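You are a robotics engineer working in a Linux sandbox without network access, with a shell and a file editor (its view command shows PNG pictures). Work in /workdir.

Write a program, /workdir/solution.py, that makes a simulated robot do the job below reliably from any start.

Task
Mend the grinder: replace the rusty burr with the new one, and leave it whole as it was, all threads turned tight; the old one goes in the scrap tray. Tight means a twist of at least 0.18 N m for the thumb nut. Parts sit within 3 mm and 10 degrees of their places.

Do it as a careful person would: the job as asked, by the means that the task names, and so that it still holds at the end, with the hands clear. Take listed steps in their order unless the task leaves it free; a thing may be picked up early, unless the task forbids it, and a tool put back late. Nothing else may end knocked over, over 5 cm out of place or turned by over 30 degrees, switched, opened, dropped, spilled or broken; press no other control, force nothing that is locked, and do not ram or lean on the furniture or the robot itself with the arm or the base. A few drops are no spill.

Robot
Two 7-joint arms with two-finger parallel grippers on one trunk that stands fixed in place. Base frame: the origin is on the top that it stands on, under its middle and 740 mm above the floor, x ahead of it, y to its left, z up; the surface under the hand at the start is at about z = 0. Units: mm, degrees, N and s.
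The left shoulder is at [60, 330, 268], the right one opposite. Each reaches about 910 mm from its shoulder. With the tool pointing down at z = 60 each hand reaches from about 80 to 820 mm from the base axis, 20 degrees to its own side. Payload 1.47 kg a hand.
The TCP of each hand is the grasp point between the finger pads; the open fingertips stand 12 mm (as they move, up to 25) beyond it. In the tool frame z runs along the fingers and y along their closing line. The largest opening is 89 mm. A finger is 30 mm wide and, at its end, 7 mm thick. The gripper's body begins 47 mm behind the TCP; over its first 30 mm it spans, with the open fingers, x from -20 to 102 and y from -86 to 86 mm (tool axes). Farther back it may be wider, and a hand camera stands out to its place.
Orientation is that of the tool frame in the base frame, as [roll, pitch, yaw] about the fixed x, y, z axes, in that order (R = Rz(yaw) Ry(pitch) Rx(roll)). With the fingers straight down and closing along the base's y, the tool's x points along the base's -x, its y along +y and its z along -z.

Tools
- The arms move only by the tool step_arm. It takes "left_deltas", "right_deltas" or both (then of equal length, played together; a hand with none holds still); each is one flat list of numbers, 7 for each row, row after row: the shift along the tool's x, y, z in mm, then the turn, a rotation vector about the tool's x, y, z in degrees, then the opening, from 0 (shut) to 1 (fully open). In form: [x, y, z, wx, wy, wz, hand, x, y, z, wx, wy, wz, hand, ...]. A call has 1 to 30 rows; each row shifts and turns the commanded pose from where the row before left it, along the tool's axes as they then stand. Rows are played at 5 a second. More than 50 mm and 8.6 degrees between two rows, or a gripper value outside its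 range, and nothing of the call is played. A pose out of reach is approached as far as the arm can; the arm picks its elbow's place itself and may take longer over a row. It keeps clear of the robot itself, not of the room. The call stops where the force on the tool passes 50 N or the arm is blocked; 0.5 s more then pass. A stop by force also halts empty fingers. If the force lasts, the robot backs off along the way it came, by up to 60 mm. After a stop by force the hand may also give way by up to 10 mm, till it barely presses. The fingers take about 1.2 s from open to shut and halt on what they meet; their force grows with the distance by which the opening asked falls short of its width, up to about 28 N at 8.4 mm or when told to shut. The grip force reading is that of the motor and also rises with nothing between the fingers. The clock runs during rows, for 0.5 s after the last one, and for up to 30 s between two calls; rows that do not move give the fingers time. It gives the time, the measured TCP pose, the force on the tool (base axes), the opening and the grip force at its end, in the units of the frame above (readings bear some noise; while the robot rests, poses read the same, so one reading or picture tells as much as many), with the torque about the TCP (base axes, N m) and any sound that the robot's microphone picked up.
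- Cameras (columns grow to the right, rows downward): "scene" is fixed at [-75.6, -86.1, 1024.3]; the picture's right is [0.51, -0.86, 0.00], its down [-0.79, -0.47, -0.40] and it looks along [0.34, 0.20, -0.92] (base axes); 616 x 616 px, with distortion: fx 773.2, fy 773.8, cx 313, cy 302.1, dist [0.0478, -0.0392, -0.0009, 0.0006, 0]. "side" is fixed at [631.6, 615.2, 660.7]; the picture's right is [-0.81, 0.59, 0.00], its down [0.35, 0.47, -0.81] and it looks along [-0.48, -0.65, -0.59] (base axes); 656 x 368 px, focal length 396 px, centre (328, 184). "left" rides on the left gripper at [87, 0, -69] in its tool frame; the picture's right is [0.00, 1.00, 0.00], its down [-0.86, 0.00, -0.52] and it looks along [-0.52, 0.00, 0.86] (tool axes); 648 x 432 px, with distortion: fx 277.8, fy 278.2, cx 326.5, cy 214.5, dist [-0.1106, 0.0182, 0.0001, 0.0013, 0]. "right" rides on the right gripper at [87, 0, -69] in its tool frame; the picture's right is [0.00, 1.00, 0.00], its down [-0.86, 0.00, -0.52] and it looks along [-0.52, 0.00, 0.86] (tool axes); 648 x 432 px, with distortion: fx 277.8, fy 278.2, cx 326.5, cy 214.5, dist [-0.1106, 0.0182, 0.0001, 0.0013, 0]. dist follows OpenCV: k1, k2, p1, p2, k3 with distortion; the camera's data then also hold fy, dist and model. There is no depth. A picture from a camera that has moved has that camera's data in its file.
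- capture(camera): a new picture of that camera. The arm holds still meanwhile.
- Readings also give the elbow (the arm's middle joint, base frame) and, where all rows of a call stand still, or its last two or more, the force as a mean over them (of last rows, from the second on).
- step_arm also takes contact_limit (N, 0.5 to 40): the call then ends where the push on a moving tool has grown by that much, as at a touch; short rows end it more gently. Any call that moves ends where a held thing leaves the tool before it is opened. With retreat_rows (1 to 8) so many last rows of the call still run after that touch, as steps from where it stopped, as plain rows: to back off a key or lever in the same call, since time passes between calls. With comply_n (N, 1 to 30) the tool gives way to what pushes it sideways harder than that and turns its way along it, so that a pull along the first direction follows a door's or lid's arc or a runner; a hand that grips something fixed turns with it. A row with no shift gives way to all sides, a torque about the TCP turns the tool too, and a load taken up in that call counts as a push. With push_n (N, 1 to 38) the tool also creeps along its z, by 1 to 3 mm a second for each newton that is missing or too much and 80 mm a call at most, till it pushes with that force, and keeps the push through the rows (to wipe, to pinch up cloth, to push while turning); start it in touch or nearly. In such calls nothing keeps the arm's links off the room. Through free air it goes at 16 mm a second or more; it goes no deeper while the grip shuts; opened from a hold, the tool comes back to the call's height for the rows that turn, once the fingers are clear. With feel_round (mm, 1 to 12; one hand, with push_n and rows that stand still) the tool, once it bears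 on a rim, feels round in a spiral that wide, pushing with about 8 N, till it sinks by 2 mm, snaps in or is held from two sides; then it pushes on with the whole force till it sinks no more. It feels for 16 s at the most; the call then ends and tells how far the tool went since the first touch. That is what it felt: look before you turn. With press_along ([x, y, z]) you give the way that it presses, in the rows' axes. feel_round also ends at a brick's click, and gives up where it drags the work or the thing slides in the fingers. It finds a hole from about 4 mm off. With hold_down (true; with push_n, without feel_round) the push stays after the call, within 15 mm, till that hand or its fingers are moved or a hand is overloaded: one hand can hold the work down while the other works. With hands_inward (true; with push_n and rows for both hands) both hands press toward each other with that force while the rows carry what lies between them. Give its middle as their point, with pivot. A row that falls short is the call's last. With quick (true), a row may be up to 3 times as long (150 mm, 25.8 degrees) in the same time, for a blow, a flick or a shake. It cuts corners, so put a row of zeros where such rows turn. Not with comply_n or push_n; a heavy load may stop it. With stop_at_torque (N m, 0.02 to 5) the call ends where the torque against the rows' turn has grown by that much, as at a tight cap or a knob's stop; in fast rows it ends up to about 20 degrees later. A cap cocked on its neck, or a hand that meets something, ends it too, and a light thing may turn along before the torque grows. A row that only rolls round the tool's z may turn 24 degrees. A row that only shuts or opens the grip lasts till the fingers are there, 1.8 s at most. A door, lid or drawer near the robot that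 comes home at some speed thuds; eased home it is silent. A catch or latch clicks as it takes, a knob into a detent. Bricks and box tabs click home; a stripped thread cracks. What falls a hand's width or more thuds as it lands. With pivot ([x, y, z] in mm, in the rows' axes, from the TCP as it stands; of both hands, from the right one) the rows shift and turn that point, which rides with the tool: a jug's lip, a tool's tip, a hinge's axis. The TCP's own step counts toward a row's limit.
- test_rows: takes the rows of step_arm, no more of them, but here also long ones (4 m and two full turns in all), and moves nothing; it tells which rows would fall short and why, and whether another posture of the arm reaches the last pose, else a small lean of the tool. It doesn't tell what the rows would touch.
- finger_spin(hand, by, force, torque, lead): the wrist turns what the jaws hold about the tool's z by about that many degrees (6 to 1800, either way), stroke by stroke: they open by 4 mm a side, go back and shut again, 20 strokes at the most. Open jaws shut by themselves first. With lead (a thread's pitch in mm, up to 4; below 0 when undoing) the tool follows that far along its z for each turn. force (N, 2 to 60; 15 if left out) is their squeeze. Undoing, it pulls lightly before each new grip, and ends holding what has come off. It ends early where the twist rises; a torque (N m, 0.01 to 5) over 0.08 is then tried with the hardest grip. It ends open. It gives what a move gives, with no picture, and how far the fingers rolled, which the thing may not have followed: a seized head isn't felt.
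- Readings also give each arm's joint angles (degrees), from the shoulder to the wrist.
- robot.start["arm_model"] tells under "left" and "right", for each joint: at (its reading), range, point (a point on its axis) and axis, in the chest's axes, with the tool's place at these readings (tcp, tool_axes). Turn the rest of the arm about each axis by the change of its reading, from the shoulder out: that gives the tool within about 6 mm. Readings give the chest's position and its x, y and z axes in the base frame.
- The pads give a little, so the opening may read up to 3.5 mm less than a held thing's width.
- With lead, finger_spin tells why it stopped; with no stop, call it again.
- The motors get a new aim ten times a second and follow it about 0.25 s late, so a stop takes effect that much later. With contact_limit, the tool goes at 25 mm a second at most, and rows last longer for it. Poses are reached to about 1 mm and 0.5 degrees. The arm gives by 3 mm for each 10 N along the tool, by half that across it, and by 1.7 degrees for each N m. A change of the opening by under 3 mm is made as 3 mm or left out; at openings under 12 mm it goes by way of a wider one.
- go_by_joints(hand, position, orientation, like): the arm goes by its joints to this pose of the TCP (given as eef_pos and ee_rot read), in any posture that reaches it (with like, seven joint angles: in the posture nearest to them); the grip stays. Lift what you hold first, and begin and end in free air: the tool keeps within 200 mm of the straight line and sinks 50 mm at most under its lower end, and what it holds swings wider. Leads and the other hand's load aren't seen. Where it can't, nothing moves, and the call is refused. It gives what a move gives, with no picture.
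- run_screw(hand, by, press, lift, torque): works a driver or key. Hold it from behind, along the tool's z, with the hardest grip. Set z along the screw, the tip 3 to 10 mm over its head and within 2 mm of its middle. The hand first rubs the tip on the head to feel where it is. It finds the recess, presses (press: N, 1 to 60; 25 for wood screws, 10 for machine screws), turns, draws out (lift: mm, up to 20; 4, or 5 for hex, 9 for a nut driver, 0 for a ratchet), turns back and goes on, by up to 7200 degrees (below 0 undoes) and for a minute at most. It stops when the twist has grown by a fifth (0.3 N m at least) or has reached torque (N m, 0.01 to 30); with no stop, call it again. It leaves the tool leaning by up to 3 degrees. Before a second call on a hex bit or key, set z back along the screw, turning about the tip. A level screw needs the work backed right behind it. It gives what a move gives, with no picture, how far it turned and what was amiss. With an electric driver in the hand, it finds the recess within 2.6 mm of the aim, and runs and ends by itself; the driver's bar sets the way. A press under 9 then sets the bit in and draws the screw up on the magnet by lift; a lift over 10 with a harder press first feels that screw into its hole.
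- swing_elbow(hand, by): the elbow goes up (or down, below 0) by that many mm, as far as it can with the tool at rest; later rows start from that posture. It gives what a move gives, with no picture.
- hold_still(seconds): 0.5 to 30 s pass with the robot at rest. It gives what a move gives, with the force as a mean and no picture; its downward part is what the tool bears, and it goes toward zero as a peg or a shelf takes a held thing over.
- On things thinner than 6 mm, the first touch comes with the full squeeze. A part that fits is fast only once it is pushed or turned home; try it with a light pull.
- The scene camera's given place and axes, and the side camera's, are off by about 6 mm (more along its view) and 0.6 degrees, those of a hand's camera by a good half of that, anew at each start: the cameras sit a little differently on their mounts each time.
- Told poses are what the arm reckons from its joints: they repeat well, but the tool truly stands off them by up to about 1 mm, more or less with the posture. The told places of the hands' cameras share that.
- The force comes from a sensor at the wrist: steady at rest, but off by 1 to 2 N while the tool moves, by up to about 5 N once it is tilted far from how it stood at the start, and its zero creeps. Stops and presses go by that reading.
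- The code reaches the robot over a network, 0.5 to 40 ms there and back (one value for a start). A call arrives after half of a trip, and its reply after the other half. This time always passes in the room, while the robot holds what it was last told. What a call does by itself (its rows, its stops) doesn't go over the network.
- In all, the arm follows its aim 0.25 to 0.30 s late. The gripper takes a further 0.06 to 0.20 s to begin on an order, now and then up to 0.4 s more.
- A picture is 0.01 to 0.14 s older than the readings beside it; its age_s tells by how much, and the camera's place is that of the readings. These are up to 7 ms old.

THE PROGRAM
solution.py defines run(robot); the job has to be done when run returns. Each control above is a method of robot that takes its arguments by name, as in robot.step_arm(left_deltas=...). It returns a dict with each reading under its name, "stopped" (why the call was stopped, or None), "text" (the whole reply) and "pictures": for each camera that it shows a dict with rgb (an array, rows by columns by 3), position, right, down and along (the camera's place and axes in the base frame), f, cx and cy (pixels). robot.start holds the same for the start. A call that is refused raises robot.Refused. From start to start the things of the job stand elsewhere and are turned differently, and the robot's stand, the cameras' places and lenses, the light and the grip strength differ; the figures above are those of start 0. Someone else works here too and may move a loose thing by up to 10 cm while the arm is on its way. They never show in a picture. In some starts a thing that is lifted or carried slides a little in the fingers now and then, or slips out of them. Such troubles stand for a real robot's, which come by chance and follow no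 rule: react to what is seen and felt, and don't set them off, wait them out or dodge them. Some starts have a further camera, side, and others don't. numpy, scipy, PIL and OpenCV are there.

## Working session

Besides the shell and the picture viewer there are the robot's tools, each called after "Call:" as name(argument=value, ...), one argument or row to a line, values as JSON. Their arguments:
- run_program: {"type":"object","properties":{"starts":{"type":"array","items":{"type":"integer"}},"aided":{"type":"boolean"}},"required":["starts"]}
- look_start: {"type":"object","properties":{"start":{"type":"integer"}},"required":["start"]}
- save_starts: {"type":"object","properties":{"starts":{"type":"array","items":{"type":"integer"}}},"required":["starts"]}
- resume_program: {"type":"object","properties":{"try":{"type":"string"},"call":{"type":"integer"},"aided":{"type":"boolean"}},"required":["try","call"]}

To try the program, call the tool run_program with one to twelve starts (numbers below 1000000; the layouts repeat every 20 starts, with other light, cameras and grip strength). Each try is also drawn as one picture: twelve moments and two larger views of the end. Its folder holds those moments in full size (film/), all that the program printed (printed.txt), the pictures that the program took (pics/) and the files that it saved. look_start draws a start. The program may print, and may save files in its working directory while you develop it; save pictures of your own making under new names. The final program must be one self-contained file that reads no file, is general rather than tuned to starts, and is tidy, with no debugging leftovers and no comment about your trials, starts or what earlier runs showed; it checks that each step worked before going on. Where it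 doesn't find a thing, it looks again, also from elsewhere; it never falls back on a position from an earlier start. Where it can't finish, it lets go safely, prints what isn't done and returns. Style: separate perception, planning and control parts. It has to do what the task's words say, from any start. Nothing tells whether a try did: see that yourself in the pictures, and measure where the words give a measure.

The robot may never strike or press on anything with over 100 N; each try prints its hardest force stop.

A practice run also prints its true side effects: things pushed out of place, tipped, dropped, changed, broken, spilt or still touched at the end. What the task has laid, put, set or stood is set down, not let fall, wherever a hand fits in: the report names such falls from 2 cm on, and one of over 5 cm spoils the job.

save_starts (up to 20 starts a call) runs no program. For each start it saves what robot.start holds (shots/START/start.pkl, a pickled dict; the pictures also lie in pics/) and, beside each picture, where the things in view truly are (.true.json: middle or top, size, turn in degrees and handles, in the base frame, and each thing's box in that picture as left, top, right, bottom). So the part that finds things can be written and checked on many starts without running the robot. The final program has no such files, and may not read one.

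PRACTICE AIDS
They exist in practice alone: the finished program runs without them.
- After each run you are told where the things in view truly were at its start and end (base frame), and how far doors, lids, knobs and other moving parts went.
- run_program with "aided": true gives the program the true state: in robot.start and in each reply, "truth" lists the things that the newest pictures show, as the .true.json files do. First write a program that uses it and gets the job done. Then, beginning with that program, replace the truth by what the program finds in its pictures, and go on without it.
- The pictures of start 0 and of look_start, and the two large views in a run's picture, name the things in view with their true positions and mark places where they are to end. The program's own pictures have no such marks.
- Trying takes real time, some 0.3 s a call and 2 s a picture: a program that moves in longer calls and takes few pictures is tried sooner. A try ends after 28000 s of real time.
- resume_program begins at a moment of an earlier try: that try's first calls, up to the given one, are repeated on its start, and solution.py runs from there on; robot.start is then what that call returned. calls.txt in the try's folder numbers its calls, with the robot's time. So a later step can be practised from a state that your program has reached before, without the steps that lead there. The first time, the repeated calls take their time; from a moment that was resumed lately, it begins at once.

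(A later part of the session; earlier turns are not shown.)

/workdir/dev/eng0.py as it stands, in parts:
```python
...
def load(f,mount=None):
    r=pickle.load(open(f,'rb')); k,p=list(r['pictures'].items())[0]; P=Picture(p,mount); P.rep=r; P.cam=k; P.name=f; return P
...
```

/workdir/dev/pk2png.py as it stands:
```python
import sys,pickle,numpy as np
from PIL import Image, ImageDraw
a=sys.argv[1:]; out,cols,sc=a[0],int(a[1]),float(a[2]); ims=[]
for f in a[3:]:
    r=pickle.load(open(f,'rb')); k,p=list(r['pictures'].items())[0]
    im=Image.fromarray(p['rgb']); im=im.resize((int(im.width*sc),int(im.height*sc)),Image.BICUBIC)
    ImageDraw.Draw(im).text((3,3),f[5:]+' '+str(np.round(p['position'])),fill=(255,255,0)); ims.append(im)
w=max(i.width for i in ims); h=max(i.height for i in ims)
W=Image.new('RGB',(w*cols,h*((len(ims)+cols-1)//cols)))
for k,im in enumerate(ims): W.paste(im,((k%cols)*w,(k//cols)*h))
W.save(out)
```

```bash
cd /workdir; cat dev/a1.py; cat shots/0/pics/000_scene.true.json; cat dev/lay.py; python dev/lay.py
```

```text
import math, pickle, re
import numpy as np
from scipy.spatial.transform import Rotation as Rot
DOWN = np.diag([-1.0, 1.0, -1.0])
def wrap(a, period=360.0): return (a + period/2) % period - period/2
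def about(axis, deg): return Rot.from_euler(axis, deg, degrees=True).as_matrix()
def down(yaw): return about('z', yaw) @ DOWN
def yaw_of(R): return math.degrees(math.atan2(-R[0,1], R[1,1]))
def unit(deg): return np.array([math.cos(math.radians(deg)), math.sin(math.radians(deg))])
norm=np.linalg.norm
class Fail(Exception): pass
class Hand:
    def __init__(s, robot, side):
        s.r, s.side = robot, side
        s.shoulder = np.array(robot.start['arm_model'][side]['point'][0][:2])
        s.note(robot.start); s.aim, s.aimR = s.p.copy(), s.R.copy(); s.opening = 1.; s.n=0
    def note(s, rep):
        s.rep = rep
        s.p = np.array(rep[s.side+'_eef_pos'], float)
        s.R = Rot.from_euler('xyz', rep[s.side+'_ee_rot'], degrees=True).as_matrix()
        s.width = rep[s.side+'_grip_width']; s.F=np.array(rep[s.side+'_wrist_force']); s.T=np.array(rep[s.side+'_ft_torque']); s.J=rep[s.side+'_joint angles']
        return rep
    def bearing(s, p): return math.degrees(math.atan2(p[1]-s.shoulder[1], p[0]-s.shoulder[0]))
    def radius(s, p): return norm(np.array(p[:2])-s.shoulder)
    def twist(s, p, yaw): return wrap(yaw - s.bearing(p) - 180)
    def yaw_for(s, p, twist): return wrap(twist + s.bearing(p) + 180)
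    def rows(s, path):
        p, R = s.aim, s.aimR; out=[]
        for q, Q in path:
            out+=[*(R.T@(q-p)), *np.degrees(Rot.from_matrix(R.T@Q).as_rotvec()), s.opening]; p, R = q, Q
        return [round(float(v),4) for v in out]
    def follow(s, path, **kw):
        for i in range(0, len(path), 30):
            part = path[i:i+30]; a0, R0 = s.aim, s.aimR
            rep = s.note(s.r.step_arm(**{s.side+'_deltas': s.rows(part)}, **kw))
            s.aim, s.aimR = part[-1]
            if rep['stopped'] or 'push_n' in kw or 'out of reach' in rep['text']:
                s.aim, s.aimR = s.p.copy(), s.R.copy()
                if "row's line" in (rep['stopped'] or ''):
                    d=part[-1][0]-a0; s.aim=a0+d*(d@(s.p-a0))/max(d@d,1e-6) if norm(d)>2 else part[-1][0]
                    s.aimR=down(yaw_of(s.R)) if 'stop_at_torque' in kw else R0
                if 'asked' not in (rep['stopped'] or '') and 'sank' not in (rep['stopped'] or ''): print('SHORT', np.round(s.p,1), np.round(part[-1][0],1), [l[:200] for l in rep['text'].split('\n') if not l.startswith(('left_','right_','chest','t:','left j','right j'))])
                return False
        return True
    def line(s, p, R=None, step=45., turn=8., **kw):
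        p=np.array(p,float); R = s.aimR if R is None else R
        rv = Rot.from_matrix(s.aimR.T@R).as_rotvec()
        n = max(1, math.ceil(norm(p-s.aim)/step), math.ceil(np.degrees(norm(rv))/turn))
        return s.follow([(s.aim+(p-s.aim)*k/n, s.aimR@Rot.from_rotvec(rv*k/n).as_matrix()) for k in range(1,n+1)], **kw)
    def z(s, z, **kw): return s.line([*s.aim[:2], z], **kw)
    def good(s,path):
        k=math.ceil(len(path)/30); sub=path[::-1][::k][::-1]
        t=s.r.test_rows(**{s.side+'_deltas':s.rows(sub)})['text']; m=re.search(r'\(row (\d+):',t); s.why=t
        return (int(m.group(1))-1)*k if m else len(path)
    def routes(s,p,yaw):
        p=np.array(p,float); a,y0=s.aim,yaw_of(s.aimR)
        yield s.route(p,yaw)
        yield s.route(a,s.yaw_for(a,s.twist(p,yaw)))+s.route(p,yaw,a,s.yaw_for(a,s.twist(p,yaw)))
        yield s.route(p,s.yaw_for(p,s.twist(a,y0)))+s.route(p,yaw,p,s.yaw_for(p,s.twist(a,y0)))
        m=np.array([*(s.shoulder+380*unit(s.bearing((a+p)/2)*0.8)),max(a[2],p[2])]); ym=s.yaw_for(m,(s.twist(a,y0)+s.twist(p,yaw))/2)
        yield s.route(m,s.yaw_for(m,s.twist(a,y0)))+s.route(m,s.yaw_for(m,s.twist(p,yaw)),m,s.yaw_for(m,s.twist(a,y0)))+s.route(p,yaw,m,s.yaw_for(m,s.twist(p,yaw)))
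    def find(s,p,yaw,low=None):
        for path in s.routes(p,yaw):
            full=path+([(np.array([*p[:2],z]),down(yaw)) for z in np.linspace(p[2],low,4)[1:]] if low else [])
            if s.good(full)==len(full): return path
    def route(s,p,yaw,a=None,y0=None):
        if a is None: a,y0=s.aim,yaw_of(s.aimR)
        p=np.array(p,float); t0=s.twist(a, y0); t1=s.twist(p,yaw)
        dy = t1-t0 + wrap(s.bearing(p)-s.bearing(a))
        n = max(1, math.ceil(norm(p-a)/42), math.ceil(abs(dy)/8)); path=[]
        rmin=min(240,s.radius(p),s.radius(a))
        for k in range(1,n+1):
            q=a+(p-a)*k/n
            if s.radius(q)<rmin: q[:2]=s.shoulder+unit(s.bearing(q))*rmin
            path.append((q,down(y0+dy*k/n)))
        return path
    def travel(s, p, yaw):
        path=s.find(p,yaw)
        if not path: raise Fail('no route '+s.why[:200])
        if not s.follow(path): raise Fail('travel')
        s.aim=s.aim+0.5*(s.p-s.aim); s.line(p) if norm(s.aim-p)>0.6 else 0
    def roll(s, deg, rise=0., per=24., **kw):
        n=math.ceil(abs(deg)/per-1e-6)
        return s.follow([(s.aim+[0,0,rise*k/n], s.aimR@about('z',deg*k/n)) for k in range(1,n+1)], **kw)
    def grip(s, mm):
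        s.opening = min(1., mm/88.7); s.follow([(s.aim, s.aimR)]); return s.width
    def show(s, tag=''):
        print(tag, 't%.0f'%s.rep['t'], np.round(s.p,1), 'yaw %.1f'%yaw_of(s.R), 'F', s.F, 'Tz', s.T[2], 'w', s.width)
    def snap(s, name, cam=None):
        rep = s.r.capture(camera=cam or s.side); rep['hand']=(s.side, s.p, s.R, s.width); rep['all']=dict(TR); s.n+=1
        upd(rep); rep['all']=dict(TR)
        pickle.dump(rep, open('%02d_%s.pkl'%(s.n,name),'wb')); return rep
TR={}
def upd(rep):
    for t in rep.get('truth') or []: TR[t['name']]={**TR.get(t['name'],{}),**t}
P={'nut':dict(n='thumb nut',w=27,r=14,h=20,g=27,seat=164),'crank':dict(n='grinder crank',w=22,r=11,h=40,g=27,seat=150),
   'lid':dict(n='hopper lid',w=25,r=50,h=36,g=46,seat=114),'old':dict(n='rusty burr',w=17,r=17,h=56,g=68,seat=66),'new':dict(n='new burr',w=17,r=17,h=56,g=68,seat=66)}
def pose(k):
    t=TR[P[k]['n']]; c=np.array(t['centre'][:2],float)
    if k=='crank': c=c-41*unit(t['yaw'])
    return c,t['yaw'],t['foot_top_z'][0],t['tilt']
def run(robot):
    try: job(robot)
    except Fail as e: print('FAILED',e)
def job(robot):
    upd(robot.start)
    H=Hand(robot,'left'); O=Hand(robot,'right'); G=pose('nut')[0]
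    if H.radius(G)<235 or H.radius(pose('new')[0])<235: H,O=O,H
    for h in (O,H):
        p=[370,math.copysign(560,h.shoulder[1]),400]
        try: h.note(robot.go_by_joints(hand=h.side,position=p,orientation=[180,0,wrap(h.yaw_for(p,0)+180)],like=[85,-45,-70,100,-40,110,0] if h is O else [-36,-10,0,100,0,100,0])); h.aim,h.aimR=np.array(p,float),down(h.yaw_for(p,0))
        except robot.Refused as e: print('refused',e)
    H.snap('scene','scene'); O.snap('parked'); H.snap('parked'); H.grip(42)
    m=[270,math.copysign(40,H.shoulder[1]),400]; H.travel(m,H.yaw_for(m,0)); H.snap('survey')
    H.travel([*G,270],H.yaw_for(G,0)); H.snap('survey'); H.z(240)
    lim=[]
    for sg in(-1,1):
        path=[(np.array([*G,191.]),down(H.yaw_for(G,sg*10*k))) for k in range(17)]; lim.append(sg*10*(H.good(path)-2))
    lo,hi=lim; print(H.side,'twist',lim)
    for tw in np.linspace(hi,lo,4)[:]:
        H.roll(H.twist(G,yaw_of(H.aimR))-tw); H.snap('cal')
    placed={}
    def boxes(skip=None):
        B=[(G,0,62,80,86),(G,0,50,50,175)]
        t=TR['scrap tray']; B.append((np.array(t['top'][:2]),t['yaw'],70,55,28))
        if 'grinder leaflet' in TR: l=TR['grinder leaflet']; B.append((np.array(l['centre'][:2]),l['yaw'],210,97,120))
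        B.append((np.array([0,0]),0,62,52,130)); B.append((O.shoulder,0,70,70,400))
        for k in P:
            if k!=skip and P[k]['n'] in TR:
                c,y,f,_=pose(k)
                if k=='crank': B.append((c+41*unit(y),y,52,13,f+40))
                else: B.append((c,y,P[k]['r'],P[k]['r'],f+P[k]['h']))
        return B
    def dist(pts,B):
        best=1e9
        for c,y,a,b,h in B:
            d=pts[:,:2]-c; u=np.abs(d@unit(y))-a; v=np.abs(d@unit(y+90))-b
            best=min(best,np.sqrt(np.maximum(u,0)**2+np.maximum(v,0)**2+np.maximum(pts[:,2]-h,0)**2).min())
        return best
    HP=np.array([(x,y,z) for x in(-15,15) for y in(-35,35) for z in (25,0)]+[(x,y,-47) for x in(-20,20) for y in(-75,-40,0,40,75)]+[(x,y,-47) for x in(60,102) for y in(-22,22)],float)
    def clear(p,yaw,skip): return dist(np.array(p)+HP@down(yaw).T,boxes(skip))
    def best_yaw(p,opts,skip,cur=None):
        cur=H.twist(H.aim,yaw_of(H.aimR))
        o=[y for y in opts if abs(H.twist(p,y))<155]
        for y in sorted(o,key=lambda y:-(min(clear(p,y,skip),35)-abs(H.twist(p,y)-cur)/60)):
            if H.find([*p[:2],268],y,p[2]): return y
        raise Fail('no yaw %s %s'%(p,H.why[:200]))
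    def spot(k,yawoff=0):
        best=None; B=[(c,y,a,b,400) for c,y,a,b,h in boxes(k)]
        for x in range(130,460,15):
            for y in range(-400,560,15):
                c=np.array([x,y],float)
                if not 260<H.radius(c)<640: continue
                for yaw in range(-180,180,45):
                    if abs(H.twist(c,yaw))>140: continue
                    if k=='crank': pts=np.array([[*(c+a*unit(yaw+yawoff)),0] for a in(0,40,80)]); d=dist(pts,B)-14
                    else: d=dist(np.array([[*c,0]]),B)-P[k]['r']
                    cost=norm(c-G)+10*max(0,45-d)
                    if best and cost>best[0]: continue
                    cost+=10*max(0,30-clear([*c,P[k]['g']],yaw,k))+abs(H.twist(c,yaw)-H.twist(H.aim,yaw_of(H.aimR)))/6
                    if not best or cost<best[0]: best=(cost,c,yaw)
        return best[1],best[2]
    def inhand(k,tag):
        upd(H.rep); c,y,f,tilt=pose(k); d=H.R.T@(np.array([*c,f])-H.p)
        print(tag[:3],k,*np.round(d-[0,0,P[k]['g']]).astype(int),'t%d'%tilt if tilt else '',end='| ')
    def held(k):
        if H.width<P[k]['w']-5 :
            robot.hold_still(seconds=3); H.snap('lost'); H.snap('lost','scene'); at=H.p; H.z(270); H.grip(88); H.snap('lost'); print('LOST',k,'hand at',np.round(at),TR[P[k]['n']])
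            for z,tw in((270,0),(270,100),(270,-100),(150,-100),(150,0),(150,100)):
                c=np.array(TR[P[k]['n']]['centre'][:2]); path=H.find([*c,z if norm(c-G)>170 else max(z,240)],H.yaw_for(c,tw))
                if path: H.follow(path); H.snap('lost')
            print(TR[P[k]['n']]); raise Fail('lost')
    def tr(k,p,yaw):
        try: H.travel(p,yaw)
        finally: held(k)
    def setdown(k,c,yaw,floor=0):
        g=P[k]['g']; tr(k,[*c,H.aim[2]],yaw); H.z(floor+g+22); held(k); inhand(k,'low')
        H.z(floor+g-6,step=2.5,contact_limit=3); held(k); H.grip(P[k]['w']+18); H.z(floor+g+45); H.snap('set_'+k); H.z(270)
    def lift(k):
        H.z(200+P[k]['g'],step=15); held(k); H.snap('lift_'+k); inhand(k,'lifted')
    # nut off
    zz=191; S=hi-lo
    if not H.z(zz,step=10,contact_limit=8): raise Fail('nut approach')
    for i in range(20):
        H.grip(0); 
        pass
        H.roll(-S,rise=S/360); zz+=S/360; F0=H.F[2]
        pass
        H.z(zz+4); 
        if H.F[2]-F0>-3.5: break
        H.line([*G,zz],down(H.yaw_for(G,hi))); H.grip(38); H.roll(S)
    print('strokes',i+1)
    lift('nut'); setdown('nut',*spot('nut'))
    def take(k,opts):
        z=P[k]['seat']+P[k]['g']; yaw=best_yaw([*G,z],opts,k); H.grip(P[k]['w']+18); H.travel([*G,270],yaw); H.snap('see_'+k); H.z(z+35)
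        if not H.z(z,step=6,contact_limit=8): raise Fail('approach')
        H.grip(0); lift(k); return yaw
    y=take('crank',[90,-90]); setdown('crank',*spot('crank',-90-y))
    take('lid',[0,90,180,-90]); setdown('lid',*spot('lid'))
    take('old',[0,90,180,-90]); t=TR['scrap tray']; c=np.array(t['top'][:2])
    if H.radius(c)<245: c=H.shoulder+unit(H.bearing(c))*min(245,H.radius(c)+22)
    setdown('old',c,best_yaw([*c,72],range(0,360,30),'old'),4)
    def pick(k):
        g=P[k]['g']; H.grip(P[k]['w']+24)
        for i in range(4):
            c,y,f,_=pose(k); opts={'nut':range(0,360,30),'crank':[y,y+180]}.get(k,[y+90*j for j in range(4)])
            if k=='crank': opts=[o for o in opts if abs(H.twist(G,o-y-90))<158]
            yaw=best_yaw([*c,g],opts,k)
            H.travel([*c,270],yaw); H.snap('far_'+k); c2=pose(k)[0]
            if norm(c2-c)<3:
                if not H.z(g+45): raise Fail('hover')
                H.snap('hover_'+k); c2=pose(k)[0]
                if norm(c2-c)<3: break
                H.z(270)
            print('MOVED',k,c,c2,'hand z',H.p[2])
        if not H.z(g,step=6,contact_limit=8): raise Fail('approach')
        H.grip(0); held(k); inhand(k,'gripped'); H.z(g+30,step=15); held(k); H.snap('picked_'+k); H.z(200+g); held(k); return yaw-y
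    def fit(k,yaws):
        g=P[k]['g']; yaw=best_yaw([*G,P[k]['seat']+g],yaws,k); tr(k,[*G,200+g],yaw); H.snap('over_'+k); inhand(k,'over')
        H.z(186+g); held(k)
    def push(k):
        g=P[k]['g']; H.z(P[k]['seat']+g-5,step=4,contact_limit=5); upd(H.rep); print('IN',k,pose(k)[2])
        if H.p[2]>P[k]['seat']+g+4:
            H.follow([(H.aim,H.aimR)]*2,push_n=5,feel_round=3); print(H.rep['stopped']); H.show('felt')
            H.z(P[k]['seat']+g-5,step=4,contact_limit=5); upd(H.rep); print('IN',k,pose(k)[2])
        if abs(pose(k)[2]-P[k]['seat'])>2.5: H.snap('stuck'); raise Fail('stuck')
        H.grip(P[k]['w']+16); H.z(250); H.snap('fitted_'+k); H.z(270)
    d=pick('new'); fit('new',[d+90*j for j in range(4)]); push('new')
    d=pick('lid'); fit('lid',[d+90*j for j in range(4)]); push('lid')
    d=pick('crank'); fit('crank',[d-90]); push('crank')
    pick('nut'); fit('nut',[H.yaw_for(G,hi)]); H.z(205)
    H.follow([(H.aim,H.aimR)]*2,push_n=6,feel_round=5); H.show('felt'); upd(H.rep); print(pose('nut'))
    H.line([*G,H.p[2]-0.3],down(H.yaw_for(G,hi)))
    z0=H.aim[2]
    for i in range(20):
        if i: H.grip(38); H.roll(H.twist(G,yaw_of(H.aimR))-hi); H.line([*G,z0-i*S/360]); H.grip(0)
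        ok=H.roll(S,rise=-S/360,stop_at_torque=0.07); upd(H.rep); ok or print(i,np.round(H.p,1),H.F,H.T[2],pose('nut')[1:3])
        if not ok: break
    H.grip(38); H.roll(H.twist(G,yaw_of(H.aimR))-hi+20); T0=H.T[2]; H.grip(0); out=[]
    for i in range(25):
        H.roll(3); upd(H.rep); out.append((float(round(H.T[2]-T0,2)),pose('nut')[1]))
        if abs(H.T[2]-T0)>0.33: break
    print(out)
    H.grip(42); H.z(250); H.snap('done'); H.z(330)
{"time_s": 0.0, "things": [{"name": "new burr", "centre": [150.0, -14.0, 28.0], "size": [33.0, 33.0, 56.0], "yaw": 39.0, "tilt": 0, "foot_top_z": [0.0, 56.0], "box": [339, 422, 365, 452]}, {"name": "hopper lid", "centre": [270.0, 120.0, 132.0], "size": [100.0, 100.0, 36.0], "yaw": -90.0, "tilt": 0, "foot_top_z": [114.0, 150.0], "box": [270, 249, 350, 323]}, {"name": "grinder crank", "centre": [270.0, 79.0, 170.0], "size": [104.0, 25.0, 40.0], "yaw": -90.0, "tilt": 0, "foot_top_z": [150.0, 190.0], "box": [301, 274, 379, 312]}, {"name": "thumb nut", "centre": [270.0, 120.0, 174.0], "size": [27.0, 27.0, 20.0], "yaw": -90.0, "tilt": 0, "foot_top_z": [164.0, 184.0], "box": [297, 255, 321, 281]}, {"name": "scrap tray", "top": [251.0, -123.0, 4.0], "size": [128.0, 98.0], "yaw": 88.0}, {"name": "grounds drawer", "centre": [255.0, 120.0, 24.0], "handles": [[198.0, 120.0, 30.0]], "moves": "slides", "axis": [-1.0, 0.0, 0.0], "now": 0.0, "shut_open": [0.0, 60.0], "box": [263, 323, 320, 364]}, {"name": "grinder leaflet", "centre": [534.0, 61.0, 133.0], "size": [420.0, 193.0, 265.0], "yaw": -101.0, "tilt": 0, "foot_top_z": [0.0, 265.0], "box": [286, -17, 632, 326]}]}import json,glob,numpy as np,pickle
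for s in range(20):
    T={}
    for f in glob.glob(f'shots/{s}/pics/*.true.json'):
        for t in json.load(open(f))['things']: T.setdefault(t['name'],{}).update(t)
    g=np.array(T['thumb nut']['centre'][:2]); b=np.array(T['new burr']['centre'][:2]); t=np.array(T['scrap tray']['top'][:2]); l=T.get('grinder leaflet',dict(centre=[0,0],yaw=0))
    L=np.array([60,330]);R=np.array([60,-330]); n=np.linalg.norm
    st=pickle.load(open(f'shots/{s}/start.pkl','rb'))
    print(s,'g',g,'b',b,'t',t,int(T['scrap tray']['yaw']),'leaf',l['centre'][:2],l['yaw'],'| L',[int(n(x-L)) for x in(g,b,t)],'R',[int(n(x-R)) for x in(g,b,t)],'gb',int(n(g-b)), np.round(st['left_eef_pos']),np.round(st['right_eef_pos']), [k for k in T if k not in('thumb nut','new burr','scrap tray','grinder leaflet','hopper lid','grinder crank','grounds drawer')])
print(st['arm_model'])
0 g [270. 120.] b [150. -14.] t [ 251. -123.] 88 leaf [534.0, 61.0] -101.0 | L [296, 355, 491] R [496, 328, 281] gb 179 [363. 286. 367.] [382. -88. 465.] []
1 g [170. 120.] b [200. -36.] t [ 220. -190.] -90 leaf [488.0, 35.0] -100.0 | L [237, 391, 544] R [463, 325, 212] gb 158 [335. 203. 411.] [ 373. -120.  451.] []
2 g [220. 270.] b [ 87. 222.] t [270. -40.] -90 leaf [576.0, 212.0] -98.0 | L [170, 111, 425] R [620, 552, 358] gb 141 [436. 483. 400.] [316.  56. 430.] []
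3 g [270. 120.] b [345.  -3.] t [209. -38.] 20 leaf [612.0, 162.0] -87.0 | L [296, 438, 397] R [496, 433, 327] gb 144 [327. 216. 366.] [385. -75. 407.] []
4 g [220. 170.] b [387.  89.] t [ 270. -140.] -90 leaf [570.0, 44.0] -93.0 | L [226, 406, 514] R [524, 531, 283] gb 185 [239. 688. 398.] [389. -46. 446.] []
5 g [220. 270.] b [289. 107.] t [270. -40.] -90 leaf [498.0, 150.0] -96.0 | L [170, 319, 425] R [620, 493, 358] gb 177 [350. 461. 429.] [319.  35. 464.] []
6 g [270. 270.] b [362. 110.] t [320. -40.] -90 leaf [0, 0] 0 | L [218, 373, 452] R [635, 533, 389] gb 184 [315. 378. 436.] [ 434. -330.  357.] ['porch pitcher']
7 g [270.  70.] b [342. -24.] t [ 320. -240.] -90 leaf [541.0, 113.0] -100.0 | L [334, 452, 626] R [451, 416, 275] gb 118 [365. 142. 448.] [ 356. -163.  444.] []
8 g [220.  70.] b [328.  22.] t [ 270. -240.] -90 leaf [482.0, 28.0] -93.0 | L [305, 408, 607] R [430, 442, 228] gb 118 [362. 149. 425.] [ 372. -121.  380.] []
9 g [270. 120.] b [382. 133.] t [314. -73.] -26 leaf [569.0, 145.0] -77.0 | L [296, 377, 476] R [496, 563, 361] gb 112 [324. 220. 414.] [390. -33. 459.] []
10 g [270. 170.] b [240.  38.] t [ 320. -140.] -90 leaf [522.0, 264.0] -107.0 | L [264, 343, 537] R [542, 409, 322] gb 135 [353. 299. 417.] [392.  -0. 420.] []
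11 g [220. 170.] b [182.   9.] t [ 270. -140.] -90 leaf [489.0, 184.0] -91.0 | L [226, 343, 514] R [524, 360, 283] gb 165 [369. 380. 370.] [391.  -5. 395.] []
12 g [270.  70.] b [131. 136.] t [ 320. -240.] -90 leaf [601.0, 120.0] -102.0 | L [334, 206, 626] R [451, 471, 275] gb 153 [405. 225. 432.] [ 367. -138.  421.] []
13 g [220.  70.] b [335.  76.] t [ 270. -240.] -90 leaf [521.0, 17.0] -78.0 | L [305, 374, 607] R [430, 490, 228] gb 115 [368. 133. 379.] [ 363. -147.  475.] []
14 g [270. 120.] b [228. -32.] t [ 320. -190.] -90 leaf [529.0, 166.0] -78.0 | L [296, 399, 581] R [496, 342, 295] gb 157 [330. 211. 400.] [ 374. -114.  426.] []
15 g [270. 120.] b [152. -15.] t [ 320. -190.] -90 leaf [576.0, 102.0] -108.0 | L [296, 357, 581] R [496, 328, 295] gb 179 [382. 261. 422.] [457. -76. 451.] []
16 g [270. 120.] b [362. -42.] t [211. -43.] 61 leaf [583.0, 28.0] -106.0 | L [296, 479, 402] R [496, 417, 324] gb 186 [398. 237. 454.] [388. -53. 422.] []
17 g [270. 170.] b [246.  11.] t [ 320. -140.] -90 leaf [508.0, 306.0] -92.0 | L [264, 369, 537] R [542, 388, 322] gb 160 [285. 268. 448.] [320. -11. 475.] []
18 g [220. 120.] b [174. -20.] t [323. -83.] 63 leaf [572.0, 70.0] -87.0 | L [264, 368, 489] R [477, 330, 360] gb 147 [312. 236. 449.] [457. -75. 426.] []
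19 g [220. 120.] b [105. -11.] t [ 259. -122.] -21 leaf [507.0, 255.0] -110.0 | L [264, 343, 493] R [477, 322, 287] gb 174 [298. 254. 394.] [387. -58. 422.] []
{'left': {'at': [73.12, -52.21, -27.4, 123.06, -22.09, 104.71, -130.39], 'range': [[-175.0, 175.0], [-116.0, 118.0], [-175.0, 175.0], [-3.0, 181.0], [-175.0, 175.0], [-95.0, 178.0], [-175.0, 175.0]], 'point': [[60.0, 330.0, 0.0], [60.0, 330.0, 0.0], [-7.2, 551.6, 179.6], [24.2, 531.3, 216.4], [249.2, 311.7, 372.8], [249.2, 311.7, 372.8], [298.4, 253.8, 275.8]], 'axis': [[0.0, 0.0, -1.0], [0.9569, 0.2904, 0.0], [0.2295, -0.7563, -0.6127], [0.7677, 0.5276, -0.3637], [-0.6266, 0.7368, -0.2539], [0.7617, 0.6479, 0.0001], [0.0001, -0.0002, 1.0]], 'slides': [False, False, False, False, False, False, False], 'tcp': [298.4, 253.8, 126.0], 'tool_axes': [[-1.0, 0.0001, 0.0001], [0.0001, 1.0, 0.0002], [-0.0001, 0.0002, -1.0]]}, 'right': {'at': [35.13, -7.41, 4.14, 93.04, 0.55, 94.4, -140.69], 'range': [[-175.0, 175.0], [-116.0, 118.0], [-175.0, 175.0], [-3.0, 181.0], [-175.0, 175.0], [-95.0, 178.0], [-175.0, 175.0]], 'point': [[60.0, -330.0, 0.0], [60.0, -330.0, 0.0], [29.1, -351.7, 290.6], [69.4, -318.8, 297.3], [328.8, -105.7, 400.6], [328.8, -105.7, 400.6], [387.5, -57.7, 303.5]], 'axis': [[0.0, 0.0, 1.0], [-0.5754, 0.8179, 0.0], [-0.1055, -0.0742, 0.9917], [-0.6324, 0.7746, -0.0093], [0.7719, 0.6312, 0.0758], [-0.633, 0.7741, 0.0002], [-0.0008, -0.0004, -1.0]], 'slides': [False, False, False, False, False, False, False], 'tcp': [387.4, -57.7, 153.7], 'tool_axes': [[-1.0, 0.0007, 0.0008], [0.0007, 1.0, -0.0004], [-0.0008, -0.0004, -1.0]]}}
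```

```bash
cd /workdir; ls runs/021_start7 runs/023_start8 runs/002_start0 runs/003_start0 runs/014_start0; python dev/pk2png.py tmp/a.png 3 0.8 runs/021_start7/0[3-8]*.pkl runs/021_start7/1[0-9]*.pkl 2>&1 | tail -3
```

```text
runs/002_start0:
b1.pkl
calls.txt
film
film.png
g1.pkl
g2.pkl
g3.pkl
leaf1.pkl
leaf2.pkl
leaf3.pkl
leaf4.pkl
pics
printed.txt
solution.py

runs/003_start0:
calls.txt
closed.pkl
film
film.png
n0.pkl
n1.pkl
n2.pkl
n3.pkl
pics
printed.txt
s1.pkl
solution.py
w30.pkl
w50.pkl

runs/014_start0:
01_scene.pkl
02_survey.pkl
03_survey.pkl
04_cal.pkl
05_cal.pkl
06_cal.pkl
07_cal.pkl
08_lift_nut.pkl
09_set_nut.pkl
10_see_crank.pkl
11_lift_crank.pkl
12_set_crank.pkl
13_see_lid.pkl
14_lift_lid.pkl
15_set_lid.pkl
16_see_old.pkl
17_lift_old.pkl
18_set_old.pkl
19_far_new.pkl
20_hover_new.pkl
21_picked_new.pkl
22_over_new.pkl
23_fitted_new.pkl
24_far_lid.pkl
25_hover_lid.pkl
26_picked_lid.pkl
27_over_lid.pkl
28_stuck.pkl
calls.txt
film
film.png
pics
printed.txt
solution.py

runs/021_start7:
01_parked.pkl
01_scene.pkl
02_parked.pkl
03_survey.pkl
04_survey.pkl
05_cal.pkl
06_cal.pkl
07_cal.pkl
08_cal.pkl
09_lift_nut.pkl
10_set_nut.pkl
11_see_crank.pkl
12_lift_crank.pkl
13_set_crank.pkl
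14_see_lid.pkl
15_lift_lid.pkl
16_set_lid.pkl
17_see_old.pkl
18_lift_old.pkl
19_set_old.pkl
20_far_new.pkl
21_hover_new.pkl
22_picked_new.pkl
23_over_new.pkl
24_fitted_new.pkl
25_far_lid.pkl
26_hover_lid.pkl
27_picked_lid.pkl
28_over_lid.pkl
29_fitted_lid.pkl
30_far_crank.pkl
31_hover_crank.pkl
32_picked_crank.pkl
33_over_crank.pkl
34_fitted_crank.pkl
35_far_nut.pkl
36_hover_nut.pkl
37_picked_nut.pkl
38_over_nut.pkl
39_done.pkl
calls.txt
film
film.png
pics
printed.txt
solution.py

runs/023_start8:
01_scene.pkl
02_survey.pkl
03_survey.pkl
04_cal.pkl
05_cal.pkl
06_cal.pkl
07_cal.pkl
08_lost.pkl
09_lost.pkl
10_lost_nut.pkl
11_lost_nut.pkl
12_lost_nut.pkl
13_lost.pkl
14_lost.pkl
15_lost_crank.pkl
16_lost_crank.pkl
17_lost_crank.pkl
18_lost.pkl
19_lost.pkl
20_lost_lid.pkl
21_lost_lid.pkl
22_lost_lid.pkl
23_lost.pkl
24_lost.pkl
25_lost_old.pkl
26_lost_old.pkl
27_lost_old.pkl
28_far_new.pkl
29_hover_new.pkl
30_picked_new.pkl
31_lost.pkl
32_lost.pkl
33_lost_new.pkl
34_lost_new.pkl
35_lost_new.pkl
calls.txt
film
film.png
pics
printed.txt
solution.py
```

View /workdir/tmp/a.png

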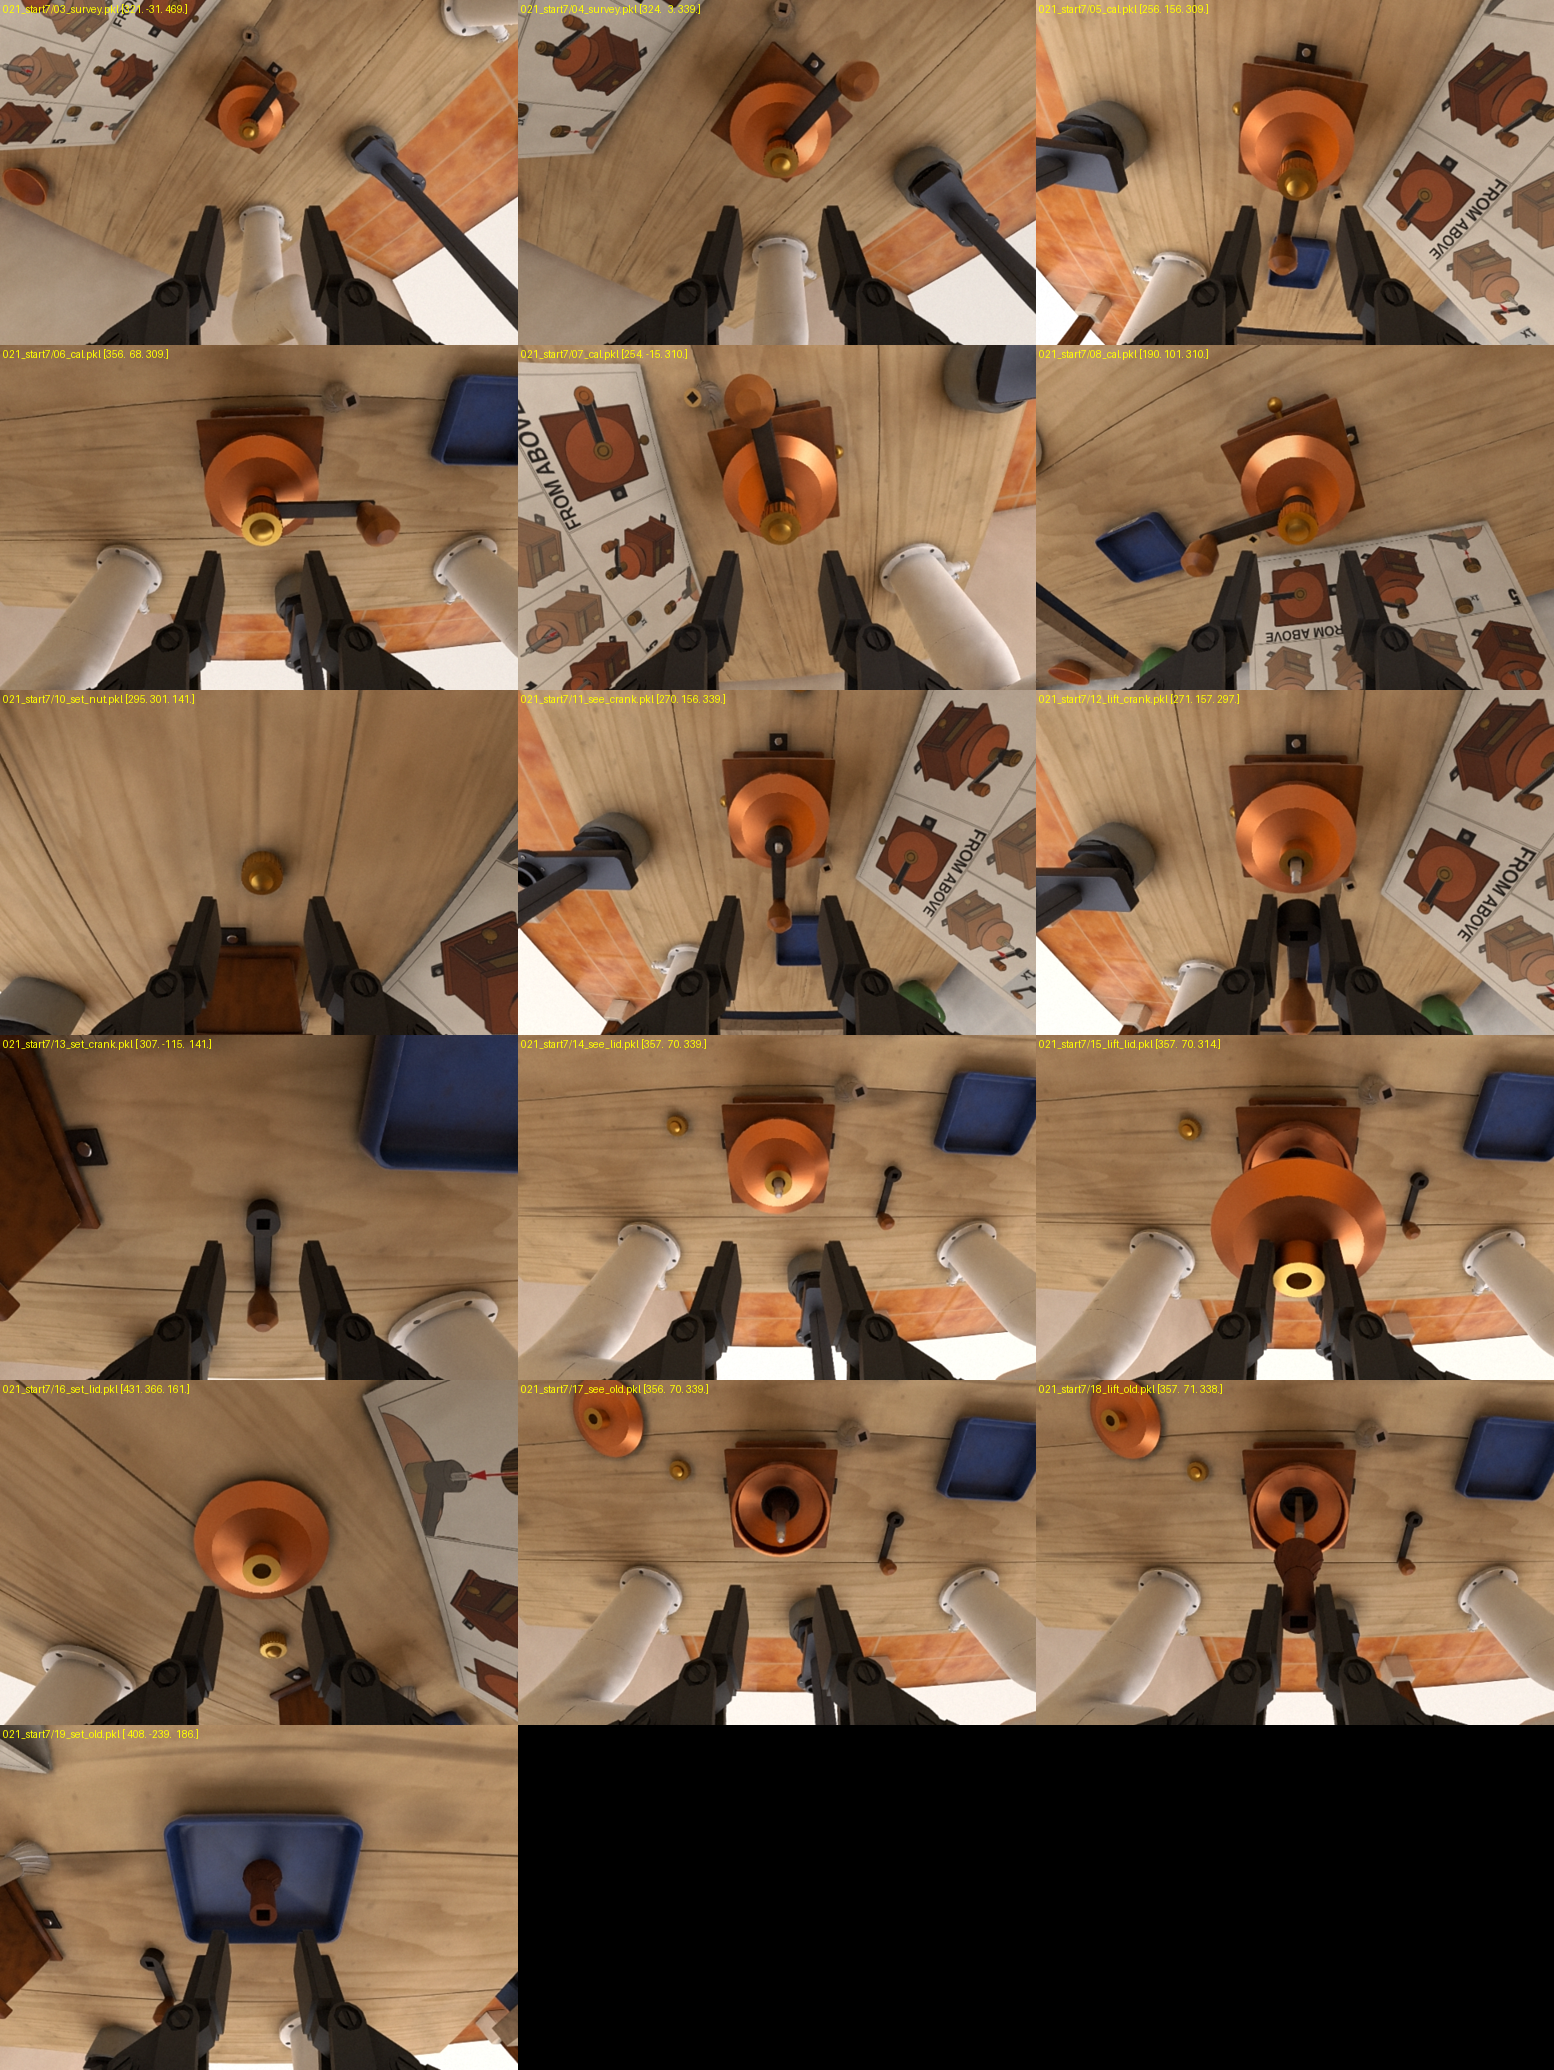

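View /workdir/start0/pics/000_scene.png

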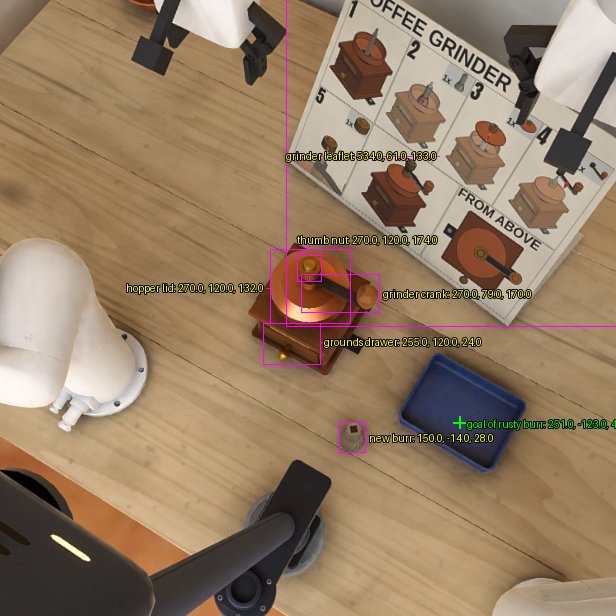

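```bash
cd /workdir; cat dev/crop.py; python - <<'E'
import pickle,glob
for f in sorted(glob.glob('runs/023*/*_lost_*.pkl'))[2::3]:
    r=pickle.load(open(f,'rb')); k=f[:-4].split('_')[-1]; n=dict(nut='thumb nut',crank='grinder crank',lid='hopper lid',old='rusty burr',new='new burr')[k]
    t=r['all'][n]; print(f[5:],t['centre'],t['tilt'],t['yaw'],t['foot_top_z'],t['size'])
E
```

```text
import sys,pickle,numpy as np,cv2
from PIL import Image, ImageDraw
N={'nut':'thumb nut','crank':'grinder crank','lid':'hopper lid','old':'rusty burr','new':'new burr'}
a=sys.argv[1:]; out,cols,half=a[0],int(a[1]),float(a[2]); ims=[]
for f in a[3:]:
    r=pickle.load(open(f,'rb')); k,p=list(r['pictures'].items())[0]; part=f[:-4].split('_')[-1]
    t=r['all'][N[part]]; d=np.array(t['centre'])-p['position']; z=d@p['along']; x,y=d@p['right']/z,d@p['down']/z
    q=1+p['dist'][0]*(x*x+y*y)+p['dist'][1]*(x*x+y*y)**2; u,v=p['cx']+p['f']*x*q,p['cy']+p['f']*y*q; h=half*{'nut':.5,'old':.8,'new':.8}.get(part,1.2)*p['f']/z
    im=Image.fromarray(p['rgb']).crop((int(u-h),int(v-h),int(u+h),int(v+h))).resize((300,300),Image.BICUBIC)
    ImageDraw.Draw(im).text((3,3),f[9:]+' t%d'%t['tilt'],fill=(255,255,0)); ims.append(im)
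W=Image.new('RGB',(300*cols,300*((len(ims)+cols-1)//cols)))
for k,im in enumerate(ims): W.paste(im,((k%cols)*300,(k//cols)*300))
W.save(out)
023_start10/12_lost_nut.pkl [310.0, 278.0, 10.0] 0 148.0 [0.0, 20.0] [27.0, 27.0, 20.0]
023_start10/17_lost_crank.pkl [315.0, 273.0, 12.0] 95 -44.0 [-4.0, 28.0] [104.0, 25.0, 40.0]
023_start10/22_lost_lid.pkl [191.0, 270.0, 23.0] 143 -9.0 [-32.0, 77.0] [100.0, 100.0, 36.0]
023_start10/27_lost_old.pkl [289.0, 57.0, 28.0] 0 -90.0 [0.0, 56.0] [33.0, 33.0, 56.0]
023_start10/35_lost_new.pkl [234.0, 47.0, 13.0] 98 138.0 [-12.0, 38.0] [33.0, 33.0, 56.0]
023_start11/12_lost_nut.pkl [363.0, 8.0, 10.0] 153 5.0 [-7.0, 28.0] [27.0, 27.0, 20.0]
023_start11/17_lost_crank.pkl [293.0, 42.0, 20.0] 0 -57.0 [0.0, 40.0] [104.0, 25.0, 40.0]
023_start11/22_lost_lid.pkl [220.0, 170.0, 132.0] 0 -96.0 [114.0, 150.0] [100.0, 100.0, 36.0]
023_start12/12_lost_nut.pkl [266.0, 186.0, 10.0] 0 158.0 [0.0, 20.0] [27.0, 27.0, 20.0]
023_start12/17_lost_crank.pkl [429.0, 160.0, 20.0] 0 -112.0 [0.0, 40.0] [104.0, 25.0, 40.0]
023_start12/22_lost_lid.pkl [265.0, 34.0, 151.0] 48 -56.0 [89.0, 214.0] [100.0, 100.0, 36.0]
023_start13/12_lost_nut.pkl [361.0, -109.0, 14.0] 90 -143.0 [-6.0, 33.0] [27.0, 27.0, 20.0]
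023_start13/17_lost_crank.pkl [306.0, -66.0, 12.0] 90 -101.0 [-1.0, 25.0] [104.0, 25.0, 40.0]
023_start13/22_lost_lid.pkl [272.0, -117.0, 19.0] 175 39.0 [-4.0, 42.0] [100.0, 100.0, 36.0]
023_start13/27_lost_old.pkl [248.0, -114.0, 21.0] 82 -30.0 [-3.0, 44.0] [33.0, 33.0, 56.0]
023_start13/35_lost_new.pkl [345.0, 108.0, 13.0] 98 65.0 [-13.0, 39.0] [33.0, 33.0, 56.0]
023_start8/12_lost_nut.pkl [272.0, 171.0, 10.0] 0 149.0 [0.0, 20.0] [27.0, 27.0, 20.0]
023_start8/17_lost_crank.pkl [211.0, -34.0, 14.0] 76 -135.0 [-5.0, 33.0] [104.0, 25.0, 40.0]
023_start8/22_lost_lid.pkl [281.0, 258.0, 18.0] 180 79.0 [0.0, 36.0] [100.0, 100.0, 36.0]
023_start8/27_lost_old.pkl [145.0, -244.0, 13.0] 98 -94.0 [-13.0, 39.0] [33.0, 33.0, 56.0]
023_start8/35_lost_new.pkl [324.0, 69.0, 13.0] 98 178.0 [-13.0, 39.0] [33.0, 33.0, 56.0]
023_start9/12_lost_nut.pkl [342.0, 282.0, 14.0] 90 109.0 [0.0, 27.0] [27.0, 27.0, 20.0]
023_start9/17_lost_crank.pkl [272.0, -47.0, 13.0] 147 -175.0 [-20.0, 46.0] [104.0, 25.0, 40.0]
023_start9/22_lost_lid.pkl [253.0, 145.0, 142.0] 96 -155.0 [71.0, 213.0] [100.0, 100.0, 36.0]
```

```bash
cd /workdir; r=runs/023_start; python dev/crop.py tmp/a.png 6 55 ${r}10/1[567]_*crank.pkl ${r}13/1[567]_*crank.pkl ${r}10/2[012]*lid.pkl ${r}13/2[012]*lid.pkl ${r}11/1[012]*nut.pkl ${r}9/1[012]*nut.pkl ${r}8/2[567]*old.pkl ${r}8/3[345]*new.pkl ${r}10/3[345]*new.pkl ${r}13/3[345]*new.pkl runs/021_start*/21_hover_new.pkl  runs/021_start[57]/20_far_new.pkl
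```

```text
(no output)
```

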